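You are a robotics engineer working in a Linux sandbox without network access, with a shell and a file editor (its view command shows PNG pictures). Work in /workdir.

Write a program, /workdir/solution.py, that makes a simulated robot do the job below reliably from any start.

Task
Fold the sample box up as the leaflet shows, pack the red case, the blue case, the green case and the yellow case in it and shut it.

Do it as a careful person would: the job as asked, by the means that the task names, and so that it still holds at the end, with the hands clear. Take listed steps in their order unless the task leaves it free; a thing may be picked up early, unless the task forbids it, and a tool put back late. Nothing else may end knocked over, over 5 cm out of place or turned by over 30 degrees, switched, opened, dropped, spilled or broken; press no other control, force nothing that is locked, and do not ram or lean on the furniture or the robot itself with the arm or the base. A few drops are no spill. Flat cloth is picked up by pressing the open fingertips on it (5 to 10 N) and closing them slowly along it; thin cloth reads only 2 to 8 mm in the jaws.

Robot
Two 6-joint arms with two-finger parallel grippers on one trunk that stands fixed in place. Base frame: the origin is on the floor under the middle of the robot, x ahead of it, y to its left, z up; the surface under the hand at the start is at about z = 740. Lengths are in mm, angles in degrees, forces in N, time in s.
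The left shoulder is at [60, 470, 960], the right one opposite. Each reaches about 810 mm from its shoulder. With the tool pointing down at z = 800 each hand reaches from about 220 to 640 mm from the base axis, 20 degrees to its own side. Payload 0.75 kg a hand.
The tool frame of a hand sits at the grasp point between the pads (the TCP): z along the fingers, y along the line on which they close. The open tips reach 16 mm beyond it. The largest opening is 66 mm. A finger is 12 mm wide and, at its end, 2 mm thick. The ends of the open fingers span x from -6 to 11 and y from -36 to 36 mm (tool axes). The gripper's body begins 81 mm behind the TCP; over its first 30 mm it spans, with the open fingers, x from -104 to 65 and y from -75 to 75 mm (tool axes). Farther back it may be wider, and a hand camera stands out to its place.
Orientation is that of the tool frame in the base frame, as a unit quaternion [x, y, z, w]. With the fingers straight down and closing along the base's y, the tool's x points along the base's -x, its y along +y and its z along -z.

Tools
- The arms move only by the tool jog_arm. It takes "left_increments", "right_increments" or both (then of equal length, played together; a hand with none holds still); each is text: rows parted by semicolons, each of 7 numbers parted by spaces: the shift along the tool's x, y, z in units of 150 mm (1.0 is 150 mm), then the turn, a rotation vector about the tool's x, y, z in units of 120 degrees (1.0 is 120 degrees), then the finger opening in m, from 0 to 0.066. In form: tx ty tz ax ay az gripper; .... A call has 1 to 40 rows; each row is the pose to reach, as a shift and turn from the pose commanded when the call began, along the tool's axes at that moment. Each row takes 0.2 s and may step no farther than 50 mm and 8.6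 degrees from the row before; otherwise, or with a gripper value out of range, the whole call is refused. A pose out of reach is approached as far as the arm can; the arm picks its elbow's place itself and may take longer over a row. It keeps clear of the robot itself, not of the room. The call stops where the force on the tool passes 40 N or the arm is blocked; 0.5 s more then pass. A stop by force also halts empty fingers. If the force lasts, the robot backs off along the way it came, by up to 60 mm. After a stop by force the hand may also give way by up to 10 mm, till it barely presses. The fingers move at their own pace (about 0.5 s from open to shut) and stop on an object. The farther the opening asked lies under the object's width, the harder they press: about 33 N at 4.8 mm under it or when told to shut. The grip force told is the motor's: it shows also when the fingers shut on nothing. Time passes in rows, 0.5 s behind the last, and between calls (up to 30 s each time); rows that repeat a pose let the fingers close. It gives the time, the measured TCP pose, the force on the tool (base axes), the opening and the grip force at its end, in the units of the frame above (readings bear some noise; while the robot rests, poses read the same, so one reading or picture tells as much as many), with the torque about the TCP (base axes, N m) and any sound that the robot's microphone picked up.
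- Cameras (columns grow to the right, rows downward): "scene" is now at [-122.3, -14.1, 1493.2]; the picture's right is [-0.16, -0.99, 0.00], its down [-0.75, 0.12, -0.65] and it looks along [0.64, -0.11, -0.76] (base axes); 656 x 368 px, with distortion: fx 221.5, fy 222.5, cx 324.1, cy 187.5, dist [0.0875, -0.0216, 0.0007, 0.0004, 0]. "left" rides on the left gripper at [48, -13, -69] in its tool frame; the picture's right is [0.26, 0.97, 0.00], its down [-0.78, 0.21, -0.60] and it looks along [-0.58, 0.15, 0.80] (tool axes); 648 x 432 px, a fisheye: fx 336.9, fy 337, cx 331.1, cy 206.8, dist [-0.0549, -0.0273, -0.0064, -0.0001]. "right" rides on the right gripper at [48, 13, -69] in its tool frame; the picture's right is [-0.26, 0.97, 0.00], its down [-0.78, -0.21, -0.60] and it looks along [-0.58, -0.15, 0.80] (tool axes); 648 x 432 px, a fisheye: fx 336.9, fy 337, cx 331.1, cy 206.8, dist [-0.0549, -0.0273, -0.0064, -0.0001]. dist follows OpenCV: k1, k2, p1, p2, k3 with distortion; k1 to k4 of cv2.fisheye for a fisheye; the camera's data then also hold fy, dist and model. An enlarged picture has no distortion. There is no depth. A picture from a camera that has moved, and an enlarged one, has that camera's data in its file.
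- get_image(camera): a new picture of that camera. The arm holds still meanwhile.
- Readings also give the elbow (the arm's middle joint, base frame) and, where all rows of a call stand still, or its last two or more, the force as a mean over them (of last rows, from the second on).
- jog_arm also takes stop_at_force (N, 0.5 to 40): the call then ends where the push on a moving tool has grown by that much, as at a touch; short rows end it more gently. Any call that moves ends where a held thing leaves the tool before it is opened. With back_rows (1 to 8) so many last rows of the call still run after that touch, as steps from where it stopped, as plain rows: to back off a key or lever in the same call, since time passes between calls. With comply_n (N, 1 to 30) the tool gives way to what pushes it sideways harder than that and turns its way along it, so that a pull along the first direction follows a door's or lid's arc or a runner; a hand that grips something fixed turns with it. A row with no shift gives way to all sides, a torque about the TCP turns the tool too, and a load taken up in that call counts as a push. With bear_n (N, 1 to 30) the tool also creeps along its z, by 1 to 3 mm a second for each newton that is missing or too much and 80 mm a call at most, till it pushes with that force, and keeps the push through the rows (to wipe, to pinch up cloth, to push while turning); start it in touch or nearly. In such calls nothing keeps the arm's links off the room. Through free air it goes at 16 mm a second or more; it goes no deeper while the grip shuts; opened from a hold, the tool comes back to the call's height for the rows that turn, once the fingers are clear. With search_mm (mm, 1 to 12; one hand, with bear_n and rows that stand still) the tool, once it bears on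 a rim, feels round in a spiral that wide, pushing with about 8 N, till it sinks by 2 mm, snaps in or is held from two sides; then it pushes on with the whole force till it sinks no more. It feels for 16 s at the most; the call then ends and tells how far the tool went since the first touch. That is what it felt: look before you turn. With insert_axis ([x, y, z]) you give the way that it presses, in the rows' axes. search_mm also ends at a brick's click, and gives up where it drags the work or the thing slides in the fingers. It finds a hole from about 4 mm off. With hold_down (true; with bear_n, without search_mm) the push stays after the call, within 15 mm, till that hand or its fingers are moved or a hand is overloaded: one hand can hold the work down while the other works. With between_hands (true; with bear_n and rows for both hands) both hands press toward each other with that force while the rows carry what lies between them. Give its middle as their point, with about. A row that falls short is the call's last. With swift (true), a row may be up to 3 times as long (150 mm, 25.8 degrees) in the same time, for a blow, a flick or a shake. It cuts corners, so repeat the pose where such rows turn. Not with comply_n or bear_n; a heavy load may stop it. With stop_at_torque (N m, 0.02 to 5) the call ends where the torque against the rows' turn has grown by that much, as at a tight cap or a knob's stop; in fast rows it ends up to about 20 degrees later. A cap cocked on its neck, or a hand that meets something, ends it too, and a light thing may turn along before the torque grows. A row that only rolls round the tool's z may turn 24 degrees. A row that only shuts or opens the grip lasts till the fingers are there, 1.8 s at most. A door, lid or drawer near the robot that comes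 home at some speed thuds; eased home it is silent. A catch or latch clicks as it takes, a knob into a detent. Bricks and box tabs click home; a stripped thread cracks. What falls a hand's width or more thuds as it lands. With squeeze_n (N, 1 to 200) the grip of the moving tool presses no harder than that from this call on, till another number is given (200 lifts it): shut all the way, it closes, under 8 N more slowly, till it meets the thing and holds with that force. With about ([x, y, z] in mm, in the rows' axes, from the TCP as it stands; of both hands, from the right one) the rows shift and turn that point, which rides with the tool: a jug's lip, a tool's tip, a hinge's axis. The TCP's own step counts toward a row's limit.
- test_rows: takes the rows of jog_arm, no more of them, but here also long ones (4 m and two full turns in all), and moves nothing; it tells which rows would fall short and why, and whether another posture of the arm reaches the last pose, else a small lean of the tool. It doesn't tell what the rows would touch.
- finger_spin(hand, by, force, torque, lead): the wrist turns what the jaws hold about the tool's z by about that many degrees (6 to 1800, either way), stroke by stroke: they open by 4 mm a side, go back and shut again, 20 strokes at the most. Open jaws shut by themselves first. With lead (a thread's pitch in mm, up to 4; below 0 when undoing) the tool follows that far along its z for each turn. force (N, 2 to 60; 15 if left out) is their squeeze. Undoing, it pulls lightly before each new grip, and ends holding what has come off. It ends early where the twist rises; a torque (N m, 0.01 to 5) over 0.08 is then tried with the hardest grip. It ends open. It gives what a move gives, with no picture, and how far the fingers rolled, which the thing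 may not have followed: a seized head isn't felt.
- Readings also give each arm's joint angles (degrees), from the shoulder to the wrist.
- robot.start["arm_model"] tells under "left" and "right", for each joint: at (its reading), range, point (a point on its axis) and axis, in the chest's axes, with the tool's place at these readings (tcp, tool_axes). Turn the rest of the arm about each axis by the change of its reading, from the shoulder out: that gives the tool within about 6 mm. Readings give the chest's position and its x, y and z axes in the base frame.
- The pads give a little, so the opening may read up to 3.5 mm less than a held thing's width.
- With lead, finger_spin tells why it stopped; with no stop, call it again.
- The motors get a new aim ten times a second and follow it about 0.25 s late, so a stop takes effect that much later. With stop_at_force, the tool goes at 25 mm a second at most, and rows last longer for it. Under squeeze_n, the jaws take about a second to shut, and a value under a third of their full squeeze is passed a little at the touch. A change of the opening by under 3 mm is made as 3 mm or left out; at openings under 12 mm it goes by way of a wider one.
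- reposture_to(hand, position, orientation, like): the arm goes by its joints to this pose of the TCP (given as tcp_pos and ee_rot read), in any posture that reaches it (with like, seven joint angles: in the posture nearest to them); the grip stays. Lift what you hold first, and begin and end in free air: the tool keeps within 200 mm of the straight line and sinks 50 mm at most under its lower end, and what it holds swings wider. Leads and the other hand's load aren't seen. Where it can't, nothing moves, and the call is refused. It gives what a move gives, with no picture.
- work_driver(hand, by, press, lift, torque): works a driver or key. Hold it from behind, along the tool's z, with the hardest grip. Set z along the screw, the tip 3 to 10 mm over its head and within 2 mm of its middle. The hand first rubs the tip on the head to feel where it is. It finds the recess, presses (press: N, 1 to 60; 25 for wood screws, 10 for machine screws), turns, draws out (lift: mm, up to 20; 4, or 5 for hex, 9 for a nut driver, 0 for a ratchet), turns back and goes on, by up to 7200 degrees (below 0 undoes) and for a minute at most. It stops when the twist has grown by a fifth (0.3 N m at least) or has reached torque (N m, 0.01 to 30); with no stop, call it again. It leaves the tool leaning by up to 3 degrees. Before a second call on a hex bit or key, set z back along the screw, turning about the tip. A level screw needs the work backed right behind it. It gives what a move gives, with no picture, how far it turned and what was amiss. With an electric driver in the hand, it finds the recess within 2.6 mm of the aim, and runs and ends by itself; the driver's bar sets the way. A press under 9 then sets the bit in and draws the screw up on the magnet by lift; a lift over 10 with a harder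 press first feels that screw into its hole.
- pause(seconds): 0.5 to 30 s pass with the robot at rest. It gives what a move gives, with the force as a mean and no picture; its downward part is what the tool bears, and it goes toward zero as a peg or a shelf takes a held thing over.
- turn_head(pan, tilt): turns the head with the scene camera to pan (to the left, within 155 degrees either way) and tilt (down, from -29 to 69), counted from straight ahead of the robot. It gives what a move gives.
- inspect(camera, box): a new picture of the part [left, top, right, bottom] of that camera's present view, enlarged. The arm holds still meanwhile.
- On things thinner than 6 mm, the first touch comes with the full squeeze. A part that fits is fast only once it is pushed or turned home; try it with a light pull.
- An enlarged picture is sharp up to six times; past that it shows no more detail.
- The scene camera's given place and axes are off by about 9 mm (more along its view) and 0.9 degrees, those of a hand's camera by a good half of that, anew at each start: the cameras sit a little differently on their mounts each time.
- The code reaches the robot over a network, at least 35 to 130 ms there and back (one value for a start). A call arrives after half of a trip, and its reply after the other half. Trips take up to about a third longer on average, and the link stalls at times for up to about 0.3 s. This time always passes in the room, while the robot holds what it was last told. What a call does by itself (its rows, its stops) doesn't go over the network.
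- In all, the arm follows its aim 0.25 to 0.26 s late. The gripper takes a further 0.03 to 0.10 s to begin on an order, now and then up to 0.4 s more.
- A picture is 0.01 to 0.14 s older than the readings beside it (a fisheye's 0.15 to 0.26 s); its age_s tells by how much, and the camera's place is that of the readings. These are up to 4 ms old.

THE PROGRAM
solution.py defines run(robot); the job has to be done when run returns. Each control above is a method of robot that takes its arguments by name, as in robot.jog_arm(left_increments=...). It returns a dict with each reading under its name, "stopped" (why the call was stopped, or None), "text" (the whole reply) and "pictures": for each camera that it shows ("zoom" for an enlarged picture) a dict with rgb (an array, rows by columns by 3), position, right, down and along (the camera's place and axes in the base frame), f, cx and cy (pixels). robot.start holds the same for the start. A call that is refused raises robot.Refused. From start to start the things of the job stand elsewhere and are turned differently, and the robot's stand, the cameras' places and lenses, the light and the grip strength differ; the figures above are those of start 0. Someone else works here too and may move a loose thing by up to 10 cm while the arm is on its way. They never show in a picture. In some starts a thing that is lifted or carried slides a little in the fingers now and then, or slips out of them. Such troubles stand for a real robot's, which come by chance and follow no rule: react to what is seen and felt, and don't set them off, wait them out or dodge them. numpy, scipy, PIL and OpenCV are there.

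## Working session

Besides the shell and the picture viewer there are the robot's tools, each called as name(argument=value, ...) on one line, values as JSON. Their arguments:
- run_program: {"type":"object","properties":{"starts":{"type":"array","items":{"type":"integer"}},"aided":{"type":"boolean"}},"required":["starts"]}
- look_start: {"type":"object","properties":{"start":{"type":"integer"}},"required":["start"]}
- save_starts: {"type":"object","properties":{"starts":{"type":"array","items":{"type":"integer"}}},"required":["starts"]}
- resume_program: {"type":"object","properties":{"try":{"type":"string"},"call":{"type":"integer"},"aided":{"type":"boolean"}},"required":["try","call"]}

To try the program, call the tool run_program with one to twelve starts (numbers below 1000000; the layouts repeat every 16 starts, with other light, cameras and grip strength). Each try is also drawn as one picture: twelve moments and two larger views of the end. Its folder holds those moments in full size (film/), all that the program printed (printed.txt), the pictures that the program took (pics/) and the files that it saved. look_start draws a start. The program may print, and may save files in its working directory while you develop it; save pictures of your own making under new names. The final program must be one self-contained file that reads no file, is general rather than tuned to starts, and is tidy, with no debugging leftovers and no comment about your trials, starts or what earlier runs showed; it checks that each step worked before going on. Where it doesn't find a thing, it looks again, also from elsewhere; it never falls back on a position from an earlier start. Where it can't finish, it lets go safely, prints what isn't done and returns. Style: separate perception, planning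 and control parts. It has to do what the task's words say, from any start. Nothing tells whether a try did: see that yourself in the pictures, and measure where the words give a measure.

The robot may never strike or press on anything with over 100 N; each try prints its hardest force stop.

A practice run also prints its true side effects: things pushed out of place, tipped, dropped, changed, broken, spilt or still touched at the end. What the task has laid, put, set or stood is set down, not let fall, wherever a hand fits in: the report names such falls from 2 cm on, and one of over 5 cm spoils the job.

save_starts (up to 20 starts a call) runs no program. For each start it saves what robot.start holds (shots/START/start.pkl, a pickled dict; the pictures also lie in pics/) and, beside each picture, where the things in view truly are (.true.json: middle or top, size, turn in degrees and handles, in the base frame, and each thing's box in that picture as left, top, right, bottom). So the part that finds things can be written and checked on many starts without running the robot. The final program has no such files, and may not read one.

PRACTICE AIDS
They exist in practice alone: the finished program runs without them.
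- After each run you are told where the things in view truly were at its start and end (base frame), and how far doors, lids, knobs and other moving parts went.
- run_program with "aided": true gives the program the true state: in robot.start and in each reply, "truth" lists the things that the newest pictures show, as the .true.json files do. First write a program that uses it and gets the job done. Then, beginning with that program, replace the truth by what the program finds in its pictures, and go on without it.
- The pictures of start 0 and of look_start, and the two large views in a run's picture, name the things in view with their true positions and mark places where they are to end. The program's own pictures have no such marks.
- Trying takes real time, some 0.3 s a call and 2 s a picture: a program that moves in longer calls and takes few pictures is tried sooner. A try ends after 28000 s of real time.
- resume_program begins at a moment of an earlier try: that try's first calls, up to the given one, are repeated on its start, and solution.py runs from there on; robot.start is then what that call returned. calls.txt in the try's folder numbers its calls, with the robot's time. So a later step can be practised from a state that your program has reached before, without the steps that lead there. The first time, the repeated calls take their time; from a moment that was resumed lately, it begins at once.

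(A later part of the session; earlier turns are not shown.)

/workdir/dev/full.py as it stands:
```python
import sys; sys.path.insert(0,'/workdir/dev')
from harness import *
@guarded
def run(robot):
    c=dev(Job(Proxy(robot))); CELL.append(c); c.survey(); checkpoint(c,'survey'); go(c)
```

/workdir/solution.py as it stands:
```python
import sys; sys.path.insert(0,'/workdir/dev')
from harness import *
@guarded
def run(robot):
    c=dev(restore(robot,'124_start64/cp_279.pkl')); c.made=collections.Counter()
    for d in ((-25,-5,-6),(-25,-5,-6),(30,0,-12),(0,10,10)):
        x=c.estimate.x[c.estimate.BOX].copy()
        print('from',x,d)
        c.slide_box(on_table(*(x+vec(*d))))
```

resume_program(try="124_start64", call=279, aided=true)

```text
start 64: the program ran to its end; ended at 634 s after 118 calls; force stops 0; side effects: none; picture: runs/131_start64/film.png
truly, at the start (base frame, mm): sample box middle [300.0, 25.0, 741.0], turned 32.0 degrees; red case middle [375.0, -298.0, 749.0], turned -1.0 degrees; sample box inside top [299.0, 26.0, 743.0], turned 32.0 degrees; blue case middle [406.0, -189.0, 749.0], turned 119.0 degrees; green case middle [337.0, 344.0, 749.0], turned 80.0 degrees; yellow case middle [562.0, 287.0, 749.0], turned -151.0 degrees; sample box right back ear middle [344.0, 169.0, 741.0], turned to 0.0 degrees (shut 90.0, open 0.0); sample box right side middle [397.0, 86.0, 741.0], turned to 0.0 degrees (shut 90.0, open 0.0); sample box right lid wing middle [283.0, 246.0, 741.0], turned to 0.0 degrees (shut 90.0, open 0.0); sample box back wall middle [247.0, 109.0, 741.0], turned to -0.0 degrees (shut 90.0, open 0.0); sample box lid middle [197.0, 188.0, 741.0], turned to -0.0 degrees (shut 90.0, open 0.0); sample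 box left front ear middle [258.0, -122.0, 741.0], turned to -0.0 degrees (shut 90.0, open 0.0); sample box front wall middle [353.0, -59.0, 741.0], turned to -0.0 degrees (shut 90.0, open 0.0); sample box left side middle [204.0, -36.0, 741.0], turned to 0.0 degrees (shut 90.0, open 0.0); sample box right front ear middle [451.0, 0.0, 741.0], turned to -0.0 degrees (shut 90.0, open 0.0); sample box wall top middle [367.0, -81.0, 741.0], turned to -0.0 degrees (shut 90.0, open 0.0)
truly, at the end (base frame, mm): sample box middle [374.0, -19.0, 742.0], turned 10.0 degrees; red case middle [375.0, -298.0, 749.0], turned -1.0 degrees; sample box inside top [374.0, -18.0, 743.0], turned 10.0 degrees; blue case middle [372.0, -385.0, 749.0], turned 90.0 degrees; green case middle [337.0, 344.0, 749.0], turned 80.0 degrees; yellow case middle [562.0, 287.0, 749.0], turned -151.0 degrees; sample box lid flap middle [324.0, 259.0, 742.0], turned to 0.6 degrees (shut 90.0, open 0.0); sample box lid middle [340.0, 171.0, 741.0], turned to 0.0 degrees (shut 90.0, open 0.0); sample box left front ear middle [291.0, -137.0, 762.0], turned to -13.8 degrees (shut 90.0, open 0.0); sample box right lid wing middle [442.0, 192.0, 742.0], turned to 0.9 degrees (shut 90.0, open 0.0); sample box left lid wing middle [237.0, 155.0, 742.0], turned to 0.7 degrees (shut 90.0, open 0.0); sample box inner wall middle [401.0, -168.0, 742.0], turned to -0.0 degrees (shut 90.0, open 0.0); sample box wall top middle [397.0, -143.0, 742.0], turned to 0.6 degrees (shut 90.0, open 0.0); sample box front wall middle [392.0, -117.0, 742.0], turned to 0.1 degrees (shut 90.0, open 0.0); sample box back wall middle [357.0, 78.0, 742.0], turned to -0.0 degrees (shut 90.0, open 0.0); notebook middle [666.0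, 540.0, 774.0], turned -95.0 degrees
truly, parts that move: sample box right back ear turns from 90 (shut) to 0 (open) degrees: 0 at the start, 0 to 89.4 on the way, 89.2 at the end; sample box right side turns from 90 (shut) to 0 (open) degrees: 0 at the start, 0 to 79.7 on the way, 79.6 at the end; sample box right lid wing turns from 90 (shut) to 0 (open) degrees: 0 at the start, 0 to 1 on the way, 0.9 at the end; sample box back wall turns from 90 (shut) to 0 (open) degrees: -0 at the start, -0.1 to -0 on the way, -0 at the end; sample box lid turns from 90 (shut) to 0 (open) degrees: -0 at the start, -0.1 to -0 on the way, 0 at the end; sample box left front ear turns from 90 (shut) to 0 (open) degrees: -0 at the start, -13.8 to -0 on the way, -13.8 at the end; sample box front wall turns from 90 (shut) to 0 (open) degrees: -0 at the start, -0 to 0.2 on the way, 0.1 at the end; sample box left side turns from 90 (shut) to 0 (open) degrees: 0 at the start, 0 to 78.5 on the way, 78.5 at the end
```

```bash
cd /workdir; sed 's/np.float64//g; s/array//g' runs/131_start64/out.txt | cut -c1-230
```

```text
from [377.9 -11.4  18.7] (-25, -5, -6)
   r press tip [ -1.8 -31.3   1.8] off [-1.8 -1.3 -1. ] F [-0.4 -1.  13.1] w 0.9 0.0  
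   l press tip [ -1.6 192.5   2.8] off [-1.6  2.5  0. ] F [-0.2  5.3 19.1] w 0.0 0.4  
   slide [('r', ([ 0.3, -0.9, 12.5]), 16), ('l', ([-2.8,  3.4, 18.1]), 3)]
   slide [('r', ([5.3, 4.8, 7.4]), 21), ('l', ([ 1.6, -0.8,  1. ]), 6)]
   slide [('r', ([6.2, 3. , 9.1]), 24), ('l', ([ 2. , -2.3,  1. ]), 9)]
   slide [('r', ([ 9.2,  3.1, 13.8]), 24), ('l', ([ 2.4, -1.7, 11.4]), 5)]
   slide [('r', ([ 7.9,  0.1, 15.4]), 24), ('l', ([ 2.9, -1.6,  2.3]), 7)]
   slide [('r', ([ 7.8, -2.3, 15.5]), 23), ('l', ([-2.5,  1.6,  9.3]), 5)]
   slid to [354.9 -20.4  13.5] for [352.9 -16.4] 12.67 2 hands
sync 310 [360. -17.  16.] err [-0.9  0.2 -0.8]  
from [359.7 -17.4  15.5] (-25, -5, -6)
   r press tip [ -1.6 -31.6   1.9] off [-1.6 -1.6 -0.9] F [-3.  -2.1 14.4] w 0.0 25.4  
   l press tip [ -1.6 191.6   3.1] off [-1.6  1.6  0.3] F [-0.1  3.4 14. ] w 0.0 0.1  
   slide [('r', ([-1.9, -0.4, 15.1]), 15), ('l', ([-1.3,  2.2, 13.3]), 3)]
   slide [('r', ([3.9, 1.4, 7.6]), 19), ('l', ([ 1.3, -1.3, -0.1]), 6)]
   slide [('r', ([5.6, 3.8, 8.8]), 23), ('l', ([ 1.2, -1.1,  2.6]), 8)]
   slide [('r', ([7. , 4.3, 9.3]), 24), ('l', ([ 0.5, -0.9, 11.5]), 5)]
   slide [('r', ([ 6.4, -0.5, 17.9]), 22), ('l', ([ 1.7, -2.6,  1.9]), 7)]
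   slide [('r', ([ 5.3, -5.9, 18.8]), 20), ('l', ([ 0.1, -2.4,  2.4]), 9)]
   slid to [337.  -27.   10.2] for [334.7 -22.4] 9.5 2 hands
sync 341 [345. -24.  13.] err [ 0.2 -0.4 -0.7]  
from [344.8 -24.   12.6] (30, 0, -12)
   r press tip [ -0.9 -31.9   1.9] off [-0.9 -1.9 -0.9] F [-0.9 -0.9 12.3] w 0.0 0.1  
   l press tip [ -0.2 192.5   3.2] off [-0.2  2.5  0.4] F [ 0.4  3.2 15.1] w 0.0 0.1  
   slide [('r', ([-3.2, -4. ,  8. ]), 5), ('l', ([-1.7,  2.3, 15.5]), 15)]
   slide [('r', ([-4.4, -5.2,  7.6]), 4), ('l', ([-10. ,   4.3,  19.5]), 12)]
   slide [('r', ([-1.8, -4.8,  6.4]), 4), ('l', ([-8.4,  3.1, 14.5]), 12)]
   slide [('r', ([-2.3, -3.3,  4.6]), 5), ('l', ([-8.5,  2.5, 13.2]), 13)]
   slide [('r', ([-2.6, -3.6,  5.1]), 5), ('l', ([-9.3,  3.1, 18.5]), 11)]
   slide [('r', ([ 1.5,  1.4, -0.7]), 9), ('l', ([-6.3, -0.7, 11.9]), 13)]
   slide [('r', ([ 1.7, -0.6, 10.3]), 7), ('l', ([-0.5, -5.3,  7.8]), 17)]
   slide [('r', ([-0.2,  0.2, 12.4]), 3), ('l', ([ 3.1, -6.1,  6.4]), 23)]
   slid to [374.7 -23.4  -0.4] for [374.8 -24. ] 0.63 2 hands
sync 370 [383. -26.   3.] err [ 0.1  0.2 -0.9]  
from [382.7 -26.4   3.4] (0, 10, 10)
   r press tip [ -2.8 -30.8   2.1] off [-2.8 -0.8 -0.7] F [-2.1 -2.2 15.6] w 0.0 0.1  
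   l press tip [ -2.2 192.3   2.7] off [-2.2  2.3 -0.1] F [-1.   4.  17.9] w 0.7 0.0  
   slide [('r', ([-3.7, -6. ,  9. ]), 4), ('l', ([-2.2,  3.5, 17.5]), 14)]
   slide [('r', ([-3.3, -4.7,  5.9]), 4), ('l', ([ 4.9, -0.2,  7.2]), 18)]
   slide [('r', ([-4.3, -5.1,  5.8]), 5), ('l', ([ 5.7, -1.1, 10.1]), 21)]
   slide [('r', ([2. , 2. , 1.5]), 7), ('l', ([ 7. , -0.1, 11. ]), 24)]
   slid to [382.5 -15.4  12.8] for [382.7 -16.4] 13.4 2 hands
sync 397 [380. -18.  10.] err [ 0.9 -0.8 -0.1]  
CHECKPOINT end call 397
```

```bash
cd /workdir; python3 build.py && cp -r src src_132 && cp dev/full.py solution.py
```

```text
unused: []
unknown: []
2619 lines; longest 144
```

run_program(starts=[72,73,74,75,76,77,79,94], aided=true)

```text
start 72: the program ran to its end; ended at 1504 s after 907 calls; force stops 0; side effects: none; picture: runs/132_start72/film.png
truly, at the start (base frame, mm): sample box middle [363.0, -74.0, 741.0], turned -17.0 degrees; red case middle [429.0, -392.0, 749.0], turned -37.0 degrees; sample box inside top [364.0, -72.0, 743.0], turned -17.0 degrees; blue case middle [541.0, -288.0, 749.0], turned -83.0 degrees; green case middle [338.0, 269.0, 749.0], turned 91.0 degrees; yellow case middle [564.0, 254.0, 749.0], turned -135.0 degrees; sample box left back ear middle [282.0, 53.0, 741.0], turned to 0.0 degrees (shut 90.0, open 0.0); sample box left lid wing middle [319.0, 144.0, 741.0], turned to 0.0 degrees (shut 90.0, open 0.0); sample box back wall middle [391.0, 21.0, 741.0], turned to -0.0 degrees (shut 90.0, open 0.0); sample box lid middle [418.0, 111.0, 741.0], turned to 0.0 degrees (shut 90.0, open 0.0); sample box front wall middle [335.0, -169.0, 741.0], turned to -0.0 degrees (shut 90.0, open 0.0); sample box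 wall top middle [328.0, -194.0, 741.0], turned to -0.0 degrees (shut 90.0, open 0.0); sample box inner wall middle [321.0, -218.0, 741.0], turned to 0.0 degrees (shut 90.0, open 0.0); sample box right front ear middle [444.0, -204.0, 741.0], turned to -0.0 degrees (shut 90.0, open 0.0); sample box left side middle [254.0, -42.0, 741.0], turned to 0.0 degrees (shut 90.0, open 0.0); sample box lid flap middle [444.0, 197.0, 741.0], turned to 0.0 degrees (shut 90.0, open 0.0)
truly, at the end (base frame, mm): sample box middle [357.0, -58.0, 741.0], turned -4.0 degrees; sample box inside top [357.0, -56.0, 743.0], turned -4.0 degrees; blue case middle [316.0, -83.0, 752.0], turned -5.0 degrees; green case middle [398.0, -31.0, 752.0], turned 86.0 degrees; yellow case middle [320.0, -22.0, 752.0], turned 176.0 degrees; sample box wall top middle [352.0, -131.0, 787.0], turned to 88.8 degrees (shut 90.0, open 0.0); sample box front wall middle [352.0, -134.0, 764.0], turned to 89.3 degrees (shut 90.0, open 0.0); sample box inner wall middle [352.0, -127.0, 765.0], turned to 90.3 degrees (shut 90.0, open 0.0); sample box lid flap middle [352.0, -123.0, 762.0], turned to 84.7 degrees (shut 90.0, open 0.0); sample box lid middle [357.0, -51.0, 783.0], turned to 95.0 degrees (shut 90.0, open 0.0); sample box left side middle [265.0, -51.0, 764.0], turned to 89.6 degrees (shut 90.0, open 0.0); sample box left lid wing middle [272.0, -47.0, 766.0], turned to 94.4 degrees (shut 90.0, open 0.0)
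truly, parts that move: sample box left back ear turns from 90 (shut) to 0 (open) degrees: 0 at the start, -31.4 to 156.7 on the way, 91.7 at the end; sample box left lid wing turns from 90 (shut) to 0 (open) degrees: 0 at the start, 0 to 160.6 on the way, 94.4 at the end; sample box back wall turns from 90 (shut) to 0 (open) degrees: -0 at the start, -0.5 to 90.6 on the way, 87.4 at the end; sample box lid turns from 90 (shut) to 0 (open) degrees: 0 at the start, -0.9 to 95 on the way, 95 at the end; sample box front wall turns from 90 (shut) to 0 (open) degrees: -0 at the start, -0.2 to 90.6 on the way, 89.3 at the end; sample box wall top turns from 90 (shut) to 0 (open) degrees: -0 at the start, -0 to 97.9 on the way, 88.8 at the end; sample box inner wall turns from 90 (shut) to 0 (open) degrees: 0 at the start, -0.1 to 109.2 on the way, 90.3 at the end; sample box right front ear turns from 90 (shut) to 0 (open) degrees: -0 at the start, -18.3 to 138.4 on the way, 89.6 at the end

start 73: the program ran to its end; ended at 1527 s after 906 calls; force stops 0; side effects: none; picture: runs/132_start73/film.png
truly, at the start (base frame, mm): sample box middle [451.0, 26.0, 741.0], turned 5.0 degrees; red case middle [479.0, -271.0, 749.0], turned -61.0 degrees; sample box inside top [451.0, 28.0, 743.0], turned 5.0 degrees; blue case middle [523.0, -348.0, 749.0], turned -63.0 degrees; green case middle [418.0, 445.0, 749.0], turned 20.0 degrees; yellow case middle [337.0, 381.0, 749.0], turned -50.0 degrees; sample box left front ear middle [345.0, -84.0, 741.0], turned to -0.0 degrees (shut 90.0, open 0.0); sample box left back ear middle [330.0, 116.0, 741.0], turned to 0.0 degrees (shut 90.0, open 0.0); sample box left lid wing middle [332.0, 214.0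, 741.0], turned to 0.0 degrees (shut 90.0, open 0.0); sample box left side middle [337.0, 17.0, 741.0], turned to 0.0 degrees (shut 90.0, open 0.0); sample box back wall middle [443.0, 125.0, 741.0], turned to -0.0 degrees (shut 90.0, open 0.0); sample box lid middle [436.0, 219.0, 741.0], turned to 0.0 degrees (shut 90.0, open 0.0); sample box front wall middle [459.0, -73.0, 741.0], turned to -0.0 degrees (shut 90.0, open 0.0); sample box wall top middle [461.0, -98.0, 741.0], turned to -0.0 degrees (shut 90.0, open 0.0); sample box inner wall middle [463.0, -124.0, 741.0], turned to 0.0 degrees (shut 90.0, open 0.0); sample box lid flap middle [429.0, 308.0, 741.0], turned to 0.0 degrees (shut 90.0, open 0.0)
truly, at the end (base frame, mm): yellow case middle [327.0, 19.0, 752.0], turned -96.0 degrees; sample box wall top middle [356.0, -87.0, 787.0], turned to 88.7 degrees (shut 90.0, open 0.0); sample box front wall middle [356.0, -90.0, 764.0], turned to 89.3 degrees (shut 90.0, open 0.0); sample box inner wall middle [357.0, -83.0, 765.0], turned to 90.4 degrees (shut 90.0, open 0.0); sample box lid flap middle [357.0, -79.0, 764.0], turned to 85.4 degrees (shut 90.0, open 0.0); sample box back wall middle [370.0, 64.0, 764.0], turned to 87.3 degrees (shut 90.0, open 0.0)
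truly, parts that move: sample box left front ear turns from 90 (shut) to 0 (open) degrees: -0 at the start, -22.8 to 137.8 on the way, 89.6 at the end; sample box left back ear turns from 90 (shut) to 0 (open) degrees: 0 at the start, -23.2 to 154.9 on the way, 89.4 at the end; sample box left lid wing turns from 90 (shut) to 0 (open) degrees: 0 at the start, -0.2 to 161.9 on the way, 95.2 at the end; sample box left side turns from 90 (shut) to 0 (open) degrees: 0 at the start, 0 to 146.2 on the way, 89.2 at the end; sample box back wall turns from 90 (shut) to 0 (open) degrees: -0 at the start, -0.2 to 90.6 on the way, 87.3 at the end; sample box lid turns from 90 (shut) to 0 (open) degrees: 0 at the start, -0.8 to 94.2 on the way, 94.2 at the end; sample box front wall turns from 90 (shut) to 0 (open) degrees: -0 at the start, -0.2 to 90.6 on the way, 89.3 at the end; sample box wall top turns from 90 (shut) to 0 (open) degrees: -0 at the start, -0 to 98 on the way, 88.7 at the end

start 74: the program ran to its end; ended at 1546 s after 934 calls; force stops 0; side effects: none; picture: runs/132_start74/film.png
truly, at the start (base frame, mm): sample box middle [357.0, -25.0, 741.0], turned -8.0 degrees; red case middle [339.0, -344.0, 749.0], turned -161.0 degrees; sample box inside top [357.0, -24.0, 743.0], turned -8.0 degrees; blue case middle [377.0, -268.0, 749.0], turned 156.0 degrees; green case middle [276.0, 315.0, 749.0], turned 180.0 degrees; yellow case middle [474.0, 343.0, 749.0], turned -114.0 degrees; sample box inner wall middle [337.0, -174.0, 741.0], turned to 0.0 degrees (shut 90.0, open 0.0); sample box wall top middle [340.0, -149.0, 741.0], turned to -0.0 degrees (shut 90.0, open 0.0); sample box front wall middle [343.0, -124.0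, 741.0], turned to -0.0 degrees (shut 90.0, open 0.0); sample box right front ear middle [456.0, -141.0, 741.0], turned to -0.0 degrees (shut 90.0, open 0.0); sample box left front ear middle [230.0, -111.0, 741.0], turned to -0.0 degrees (shut 90.0, open 0.0); sample box right side middle [470.0, -41.0, 741.0], turned to 0.0 degrees (shut 90.0, open 0.0); sample box left lid wing middle [280.0, 183.0, 741.0], turned to 0.0 degrees (shut 90.0, open 0.0); sample box lid middle [383.0, 166.0, 741.0], turned to 0.0 degrees (shut 90.0, open 0.0); sample box left back ear middle [257.0, 88.0, 741.0], turned to 0.0 degrees (shut 90.0, open 0.0); sample box back wall middle [370.0, 73.0, 741.0], turned to -0.0 degrees (shut 90.0, open 0.0)
truly, at the end (base frame, mm): sample box middle [390.0, -42.0, 741.0], turned 1.0 degrees; yellow case middle [351.0, -14.0, 752.0], turned -180.0 degrees; sample box wall top middle [391.0, -116.0, 787.0], turned to 89.2 degrees (shut 90.0, open 0.0); sample box front wall middle [391.0, -119.0, 764.0], turned to 89.3 degrees (shut 90.0, open 0.0); sample box inner wall middle [391.0, -112.0, 764.0], turned to 89.9 degrees (shut 90.0, open 0.0); sample box lid flap middle [391.0, -108.0, 768.0], turned to 86.8 degrees (shut 90.0, open 0.0); notebook middle [666.0, 540.0, 774.0], turned -95.0 degrees
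truly, parts that move: sample box inner wall turns from 90 (shut) to 0 (open) degrees: 0 at the start, -0.1 to 109.9 on the way, 89.9 at the end; sample box wall top turns from 90 (shut) to 0 (open) degrees: -0 at the start, -0 to 97.9 on the way, 89.2 at the end; sample box front wall turns from 90 (shut) to 0 (open) degrees: -0 at the start, -0.2 to 90.7 on the way, 89.3 at the end; sample box right front ear turns from 90 (shut) to 0 (open) degrees: -0 at the start, -13.6 to 139 on the way, 89.6 at the end; sample box left front ear turns from 90 (shut) to 0 (open) degrees: -0 at the start, -22.6 to 139.8 on the way, 89.6 at the end; sample box right side turns from 90 (shut) to 0 (open) degrees: 0 at the start, 0 to 142.7 on the way, 91.1 at the end; sample box left lid wing turns from 90 (shut) to 0 (open) degrees: 0 at the start, 0 to 160.9 on the way, 94.7 at the end; sample box lid turns from 90 (shut) to 0 (open) degrees: 0 at the start, -2.2 to 92.7 on the way, 92.7 at the end

start 75: the program ran to its end; ended at 1497 s after 925 calls; force stops 0; side effects: none; picture: runs/132_start75/film.png
truly, at the start (base frame, mm): sample box middle [347.0, -36.0, 741.0], turned 10.0 degrees; red case middle [458.0, -371.0, 749.0], turned 8.0 degrees; sample box inside top [347.0, -34.0, 743.0], turned 10.0 degrees; blue case middle [447.0, -263.0, 749.0], turned 149.0 degrees; green case middle [378.0, 417.0, 749.0], turned -119.0 degrees; yellow case middle [435.0, 279.0, 749.0], turned 129.0 degrees; sample box lid middle [313.0, 154.0, 741.0], turned to 0.0 degrees (shut 90.0, open 0.0); sample box front wall middle [365.0, -134.0, 741.0], turned to -0.0 degrees (shut 90.0, open 0.0); sample box wall top middle [369.0, -159.0, 741.0],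 turned to -0.0 degrees (shut 90.0, open 0.0); sample box back wall middle [329.0, 62.0, 741.0], turned to -0.0 degrees (shut 90.0, open 0.0); sample box inner wall middle [374.0, -184.0, 741.0], turned to 0.0 degrees (shut 90.0, open 0.0); sample box left front ear middle [253.0, -156.0, 741.0], turned to -0.0 degrees (shut 90.0, open 0.0); sample box right lid wing middle [415.0, 176.0, 741.0], turned to 0.0 degrees (shut 90.0, open 0.0); sample box lid flap middle [297.0, 242.0, 741.0], turned to 0.0 degrees (shut 90.0, open 0.0); sample box left lid wing middle [210.0, 139.0, 741.0], turned to 0.0 degrees (shut 90.0, open 0.0); sample box left side middle [235.0, -56.0, 741.0], turned to 0.0 degrees (shut 90.0, open 0.0)
truly, at the end (base frame, mm): yellow case middle [325.0, -67.0, 752.0], turned 99.0 degrees; sample box wall top middle [375.0, -165.0, 787.0], turned to 89.6 degrees (shut 90.0, open 0.0); sample box front wall middle [376.0, -168.0, 764.0], turned to 89.4 degrees (shut 90.0, open 0.0); sample box inner wall middle [375.0, -161.0, 764.0], turned to 89.5 degrees (shut 90.0, open 0.0); sample box lid flap middle [374.0, -157.0, 763.0], turned to 84.8 degrees (shut 90.0, open 0.0); sample box left side middle [274.0, -106.0, 764.0], turned to 89.6 degrees (shut 90.0, open 0.0); sample box left lid wing middle [278.0, -100.0, 767.0], turned to 91.8 degrees (shut 90.0, open 0.0); sample box lid middle [364.0, -85.0, 784.0], turned to 94.8 degrees (shut 90.0, open 0.0); notebook middle [666.0, 540.0, 774.0], turned -95.0 degrees; sample box right lid wing middle [447.0, -75.0, 767.0], turned to 101.1 degrees (shut 90.0, open 0.0); sample box right side middle [455.0, -79.0, 764.0], turned to 91.3 degrees (shut 90.0, open 0.0)
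truly, parts that move: sample box lid turns from 90 (shut) to 0 (open) degrees: 0 at the start, -0.9 to 94.8 on the way, 94.8 at the end; sample box front wall turns from 90 (shut) to 0 (open) degrees: -0 at the start, -0.2 to 90.6 on the way, 89.4 at the end; sample box wall top turns from 90 (shut) to 0 (open) degrees: -0 at the start, -0 to 98.1 on the way, 89.6 at the end; sample box back wall turns from 90 (shut) to 0 (open) degrees: -0 at the start, -0.3 to 90.6 on the way, 87.4 at the end; sample box inner wall turns from 90 (shut) to 0 (open) degrees: 0 at the start, -0.1 to 110.6 on the way, 89.5 at the end; sample box left front ear turns from 90 (shut) to 0 (open) degrees: -0 at the start, -26.6 to 139.6 on the way, 89.6 at the end; sample box right lid wing turns from 90 (shut) to 0 (open) degrees: 0 at the start, 0 to 172 on the way, 101.1 at the end; sample box lid flap turns from 90 (shut) to 0 (open) degrees: 0 at the start, 0 to 118.6 on the way, 84.8 at the end

start 76: the program ran to its end; ended at 1674 s after 993 calls; force stops 2, the hardest at 40 N; side effects: none; picture: runs/132_start76/film.png
truly, at the start (base frame, mm): sample box middle [480.0, -7.0, 741.0], turned -5.0 degrees; red case middle [469.0, -319.0, 749.0], turned -1.0 degrees; sample box inside top [480.0, -6.0, 743.0], turned -5.0 degrees; blue case middle [645.0, -295.0, 749.0], turned 93.0 degrees; green case middle [312.0, 267.0, 749.0], turned 81.0 degrees; yellow case middle [314.0, 409.0, 749.0], turned -173.0 degrees; sample box left front ear middle [356.0, -98.0, 741.0], turned to -0.0 degrees (shut 90.0, open 0.0); sample box inner wall middle [465.0, -157.0, 741.0], turned to 0.0 degrees (shut 90.0, open 0.0); sample box wall top middle [468.0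, -132.0, 741.0], turned to -0.0 degrees (shut 90.0, open 0.0); sample box front wall middle [470.0, -106.0, 741.0], turned to -0.0 degrees (shut 90.0, open 0.0); sample box left side middle [366.0, 3.0, 741.0], turned to 0.0 degrees (shut 90.0, open 0.0); sample box right front ear middle [583.0, -119.0, 741.0], turned to -0.0 degrees (shut 90.0, open 0.0); sample box left lid wing middle [394.0, 198.0, 741.0], turned to 0.0 degrees (shut 90.0, open 0.0); sample box left back ear middle [375.0, 102.0, 741.0], turned to 0.0 degrees (shut 90.0, open 0.0); sample box lid middle [498.0, 185.0, 741.0], turned to 0.0 degrees (shut 90.0, open 0.0); sample box right side middle [593.0, -18.0, 741.0], turned to 0.0 degrees (shut 90.0, open 0.0)
truly, at the end (base frame, mm): yellow case middle [335.0, 10.0, 752.0], turned -179.0 degrees; sample box wall top middle [374.0, -94.0, 787.0], turned to 88.3 degrees (shut 90.0, open 0.0); sample box front wall middle [375.0, -98.0, 764.0], turned to 89.3 degrees (shut 90.0, open 0.0); sample box inner wall middle [374.0, -90.0, 765.0], turned to 90.8 degrees (shut 90.0, open 0.0); sample box lid flap middle [374.0, -86.0, 763.0], turned to 85.0 degrees (shut 90.0, open 0.0); sample box back wall middle [369.0, 57.0, 764.0], turned to 87.4 degrees (shut 90.0, open 0.0)
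truly, parts that move: sample box left front ear turns from 90 (shut) to 0 (open) degrees: -0 at the start, -27.9 to 139.7 on the way, 89.6 at the end; sample box inner wall turns from 90 (shut) to 0 (open) degrees: 0 at the start, -0.1 to 105.3 on the way, 90.8 at the end; sample box wall top turns from 90 (shut) to 0 (open) degrees: -0 at the start, -0.1 to 97 on the way, 88.3 at the end; sample box front wall turns from 90 (shut) to 0 (open) degrees: -0 at the start, -0.2 to 90.7 on the way, 89.3 at the end; sample box left side turns from 90 (shut) to 0 (open) degrees: 0 at the start, 0 to 146.6 on the way, 89.2 at the end; sample box right front ear turns from 90 (shut) to 0 (open) degrees: -0 at the start, -24.2 to 141.7 on the way, 89.6 at the end; sample box left lid wing turns from 90 (shut) to 0 (open) degrees: 0 at the start, 0 to 160.3 on the way, 94.3 at the end; sample box left back ear turns from 90 (shut) to 0 (open) degrees: 0 at the start, -27.9 to 153.7 on the way, 89.4 at the end

start 77: the program ran to its end; ended at 1513 s after 923 calls; force stops 0; side effects: none; picture: runs/132_start77/film.png
truly, at the start (base frame, mm): sample box middle [346.0, -18.0, 741.0], turned 5.0 degrees; red case middle [544.0, -477.0, 749.0], turned 180.0 degrees; sample box inside top [346.0, -16.0, 743.0], turned 5.0 degrees; blue case middle [479.0, -336.0, 749.0], turned -168.0 degrees; green case middle [419.0, 388.0, 749.0], turned -29.0 degrees; yellow case middle [660.0, 243.0, 749.0], turned 155.0 degrees; sample box lid middle [331.0, 175.0, 741.0], turned to 0.0 degrees (shut 90.0, open 0.0); sample box right lid wing middle [434.0, 186.0, 741.0], turned to 0.0 degrees (shut 90.0, open 0.0); sample box back wall middle [338.0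, 81.0, 741.0], turned to -0.0 degrees (shut 90.0, open 0.0); sample box right back ear middle [452.0, 90.0, 741.0], turned to 0.0 degrees (shut 90.0, open 0.0); sample box lid flap middle [323.0, 264.0, 741.0], turned to 0.0 degrees (shut 90.0, open 0.0); sample box wall top middle [356.0, -142.0, 741.0], turned to -0.0 degrees (shut 90.0, open 0.0); sample box front wall middle [354.0, -117.0, 741.0], turned to -0.0 degrees (shut 90.0, open 0.0); sample box inner wall middle [358.0, -168.0, 741.0], turned to 0.0 degrees (shut 90.0, open 0.0); sample box left front ear middle [241.0, -128.0, 741.0], turned to -0.0 degrees (shut 90.0, open 0.0); sample box left lid wing middle [227.0, 169.0, 741.0], turned to 0.0 degrees (shut 90.0, open 0.0)
truly, at the end (base frame, mm): yellow case middle [362.0, 8.0, 752.0], turned 84.0 degrees; sample box wall top middle [387.0, -96.0, 787.0], turned to 88.3 degrees (shut 90.0, open 0.0); sample box front wall middle [386.0, -99.0, 764.0], turned to 89.3 degrees (shut 90.0, open 0.0); sample box inner wall middle [387.0, -92.0, 765.0], turned to 90.8 degrees (shut 90.0, open 0.0); sample box lid flap middle [388.0, -88.0, 770.0], turned to 87.2 degrees (shut 90.0, open 0.0)
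truly, parts that move: sample box lid turns from 90 (shut) to 0 (open) degrees: 0 at the start, -1 to 92.3 on the way, 92.3 at the end; sample box right lid wing turns from 90 (shut) to 0 (open) degrees: 0 at the start, 0 to 172 on the way, 101.4 at the end; sample box back wall turns from 90 (shut) to 0 (open) degrees: -0 at the start, -0.7 to 90.6 on the way, 87.2 at the end; sample box right back ear turns from 90 (shut) to 0 (open) degrees: 0 at the start, -17.7 to 151.6 on the way, 89.1 at the end; sample box lid flap turns from 90 (shut) to 0 (open) degrees: 0 at the start, 0 to 112.1 on the way, 87.2 at the end; sample box wall top turns from 90 (shut) to 0 (open) degrees: -0 at the start, -0 to 98.1 on the way, 88.3 at the end; sample box front wall turns from 90 (shut) to 0 (open) degrees: -0 at the start, -0.2 to 90.6 on the way, 89.3 at the end; sample box inner wall turns from 90 (shut) to 0 (open) degrees: 0 at the start, -0.1 to 110.5 on the way, 90.8 at the end

start 79: the program ran to its end; ended at 1800 s after 1219 calls; force stops 0; side effects: none; picture: runs/132_start79/film.png
truly, at the start (base frame, mm): sample box middle [353.0, -50.0, 741.0], turned 32.0 degrees; red case middle [488.0, -337.0, 749.0], turned -137.0 degrees; sample box inside top [352.0, -49.0, 743.0], turned 32.0 degrees; blue case middle [491.0, -461.0, 749.0], turned 74.0 degrees; green case middle [399.0, 306.0, 749.0], turned -23.0 degrees; yellow case middle [511.0, 247.0, 749.0], turned -82.0 degrees; sample box right lid wing middle [339.0, 171.0, 741.0], turned to 0.0 degrees (shut 90.0, open 0.0); sample box lid middle [252.0, 114.0, 741.0], turned to 0.0 degrees (shut 90.0, open 0.0); sample box right back ear middle [398.0, 93.0, 741.0], turned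 to 0.0 degrees (shut 90.0, open 0.0); sample box left front ear middle [309.0, -197.0, 741.0], turned to -0.0 degrees (shut 90.0, open 0.0); sample box back wall middle [301.0, 34.0, 741.0], turned to -0.0 degrees (shut 90.0, open 0.0); sample box inner wall middle [432.0, -178.0, 741.0], turned to 0.0 degrees (shut 90.0, open 0.0); sample box wall top middle [419.0, -157.0, 741.0], turned to -0.0 degrees (shut 90.0, open 0.0); sample box front wall middle [405.0, -135.0, 741.0], turned to -0.0 degrees (shut 90.0, open 0.0); sample box lid flap middle [205.0, 190.0, 741.0], turned to 0.0 degrees (shut 90.0, open 0.0); sample box left side middle [256.0, -110.0, 741.0], turned to 0.0 degrees (shut 90.0, open 0.0)
truly, at the end (base frame, mm): sample box middle [470.0, -186.0, 741.0], turned 14.0 degrees; red case middle [517.0, -202.0, 752.0], turned -168.0 degrees; sample box inside top [470.0, -185.0, 743.0], turned 14.0 degrees; blue case middle [434.0, -217.0, 752.0], turned 103.0 degrees; green case middle [506.0, -139.0, 752.0], turned -79.0 degrees; yellow case middle [427.0, -157.0, 752.0], turned -72.0 degrees; sample box left lid wing middle [372.0, -149.0, 841.0], turned to 94.3 degrees (shut 90.0, open 0.0); sample box left side middle [382.0, -209.0, 764.0], turned to 91.7 degrees (shut 90.0, open 0.0); sample box wall top middle [488.0, -258.0, 787.0], turned to 87.6 degrees (shut 90.0, open 0.0); sample box lid flap middle [457.0, -134.0, 929.0], turned to -25.1 degrees (shut 90.0, open 0.0); sample box front wall middle [489.0, -261.0, 764.0], turned to 89.4 degrees (shut 90.0, open 0.0); sample box inner wall middle [487.0, -254.0, 765.0], turned to 91.5 degrees (shut 90.0, open 0.0); sample box lid middle [451.0, -111.0, 844.0], turned to 58.2 degrees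 (shut 90.0, open 0.0); sample box left back ear middle [388.0, -131.0, 763.0], turned to 89.0 degrees (shut 90.0, open 0.0); sample box right lid wing middle [536.0, -106.0, 841.0], turned to 100.3 degrees (shut 90.0, open 0.0); notebook middle [666.0, 490.0, 774.0], turned -95.0 degrees
truly, parts that move: sample box right lid wing turns from 90 (shut) to 0 (open) degrees: 0 at the start, 0 to 172 on the way, 100.3 at the end; sample box lid turns from 90 (shut) to 0 (open) degrees: 0 at the start, -0.8 to 95 on the way, 58.2 at the end; sample box right back ear turns from 90 (shut) to 0 (open) degrees: 0 at the start, -16.4 to 155 on the way, 89.3 at the end; sample box left front ear turns from 90 (shut) to 0 (open) degrees: -0 at the start, -27.2 to 140.7 on the way, 89.6 at the end; sample box back wall turns from 90 (shut) to 0 (open) degrees: -0 at the start, -0.2 to 90.8 on the way, 82.7 at the end; sample box inner wall turns from 90 (shut) to 0 (open) degrees: 0 at the start, 0 to 112.4 on the way, 91.5 at the end; sample box wall top turns from 90 (shut) to 0 (open) degrees: -0 at the start, -0 to 97.7 on the way, 87.6 at the end; sample box front wall turns from 90 (shut) to 0 (open) degrees: -0 at the start, -0.2 to 90.7 on the way, 89.4 at the end

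start 94: the program ran to its end; ended at 1573 s after 914 calls; force stops 0; side effects: none; picture: runs/132_start94/film.png
truly, at the start (base frame, mm): sample box middle [399.0, 67.0, 741.0], turned 13.0 degrees; red case middle [485.0, -226.0, 749.0], turned -149.0 degrees; sample box inside top [399.0, 68.0, 743.0], turned 13.0 degrees; blue case middle [599.0, -217.0, 749.0], turned 70.0 degrees; green case middle [741.0, 383.0, 749.0], turned 92.0 degrees; yellow case middle [542.0, 337.0, 749.0], turned 125.0 degrees; sample box back wall middle [377.0, 164.0, 741.0], turned to -0.0 degrees (shut 90.0, open 0.0); sample box lid middle [357.0, 255.0, 741.0], turned to 0.0 degrees (shut 90.0, open 0.0); sample box right back ear middle [489.0, 188.0, 741.0], turned to 0.0 degrees (shut 90.0, open 0.0); sample box left back ear middle [266.0, 138.0, 741.0], turned to 0.0 degrees (shut 90.0, open 0.0); sample box right lid wing middle [458.0, 281.0, 741.0], turned to 0.0 degrees (shut 90.0, open 0.0); sample box left lid wing middle [255.0, 236.0, 741.0], turned to 0.0 degrees (shut 90.0, open 0.0); sample box lid flap middle [337.0, 343.0, 741.0], turned to 0.0 degrees (shut 90.0, open 0.0); sample box right side middle [510.0, 92.0, 741.0], turned to 0.0 degrees (shut 90.0, open 0.0); sample box left side middle [288.0, 42.0, 741.0], turned to 0.0 degrees (shut 90.0, open 0.0); sample box left front ear middle [310.0, -57.0, 741.0], turned to -0.0 degrees (shut 90.0, open 0.0)
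truly, at the end (base frame, mm): sample box middle [378.0, -26.0, 741.0], turned -1.0 degrees; green case middle [414.0, 5.0, 752.0], turned 180.0 degrees; yellow case middle [338.0, 6.0, 752.0], turned 89.0 degrees; sample box wall top middle [377.0, -99.0, 787.0], turned to 87.7 degrees (shut 90.0, open 0.0); sample box front wall middle [377.0, -103.0, 764.0], turned to 89.3 degrees (shut 90.0, open 0.0); sample box inner wall middle [377.0, -96.0, 765.0], turned to 91.4 degrees (shut 90.0, open 0.0); sample box lid flap middle [377.0, -91.0, 766.0], turned to 85.9 degrees (shut 90.0, open 0.0); sample box back wall middle [379.0, 52.0, 764.0], turned to 87.3 degrees (shut 90.0, open 0.0)
truly, parts that move: sample box back wall turns from 90 (shut) to 0 (open) degrees: -0 at the start, -0.8 to 90.6 on the way, 87.3 at the end; sample box lid turns from 90 (shut) to 0 (open) degrees: 0 at the start, -0.9 to 93.7 on the way, 93.7 at the end; sample box right back ear turns from 90 (shut) to 0 (open) degrees: 0 at the start, -21.1 to 157.2 on the way, 89.4 at the end; sample box left back ear turns from 90 (shut) to 0 (open) degrees: 0 at the start, -35.2 to 154.3 on the way, 89.4 at the end; sample box right lid wing turns from 90 (shut) to 0 (open) degrees: 0 at the start, 0 to 172 on the way, 101.4 at the end; sample box left lid wing turns from 90 (shut) to 0 (open) degrees: 0 at the start, 0 to 163.7 on the way, 96.5 at the end; sample box lid flap turns from 90 (shut) to 0 (open) degrees: 0 at the start, -0.1 to 115.7 on the way, 85.9 at the end; sample box right side turns from 90 (shut) to 0 (open) degrees: 0 at the start, 0 to 143.7 on the way, 89.7 at the end
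```

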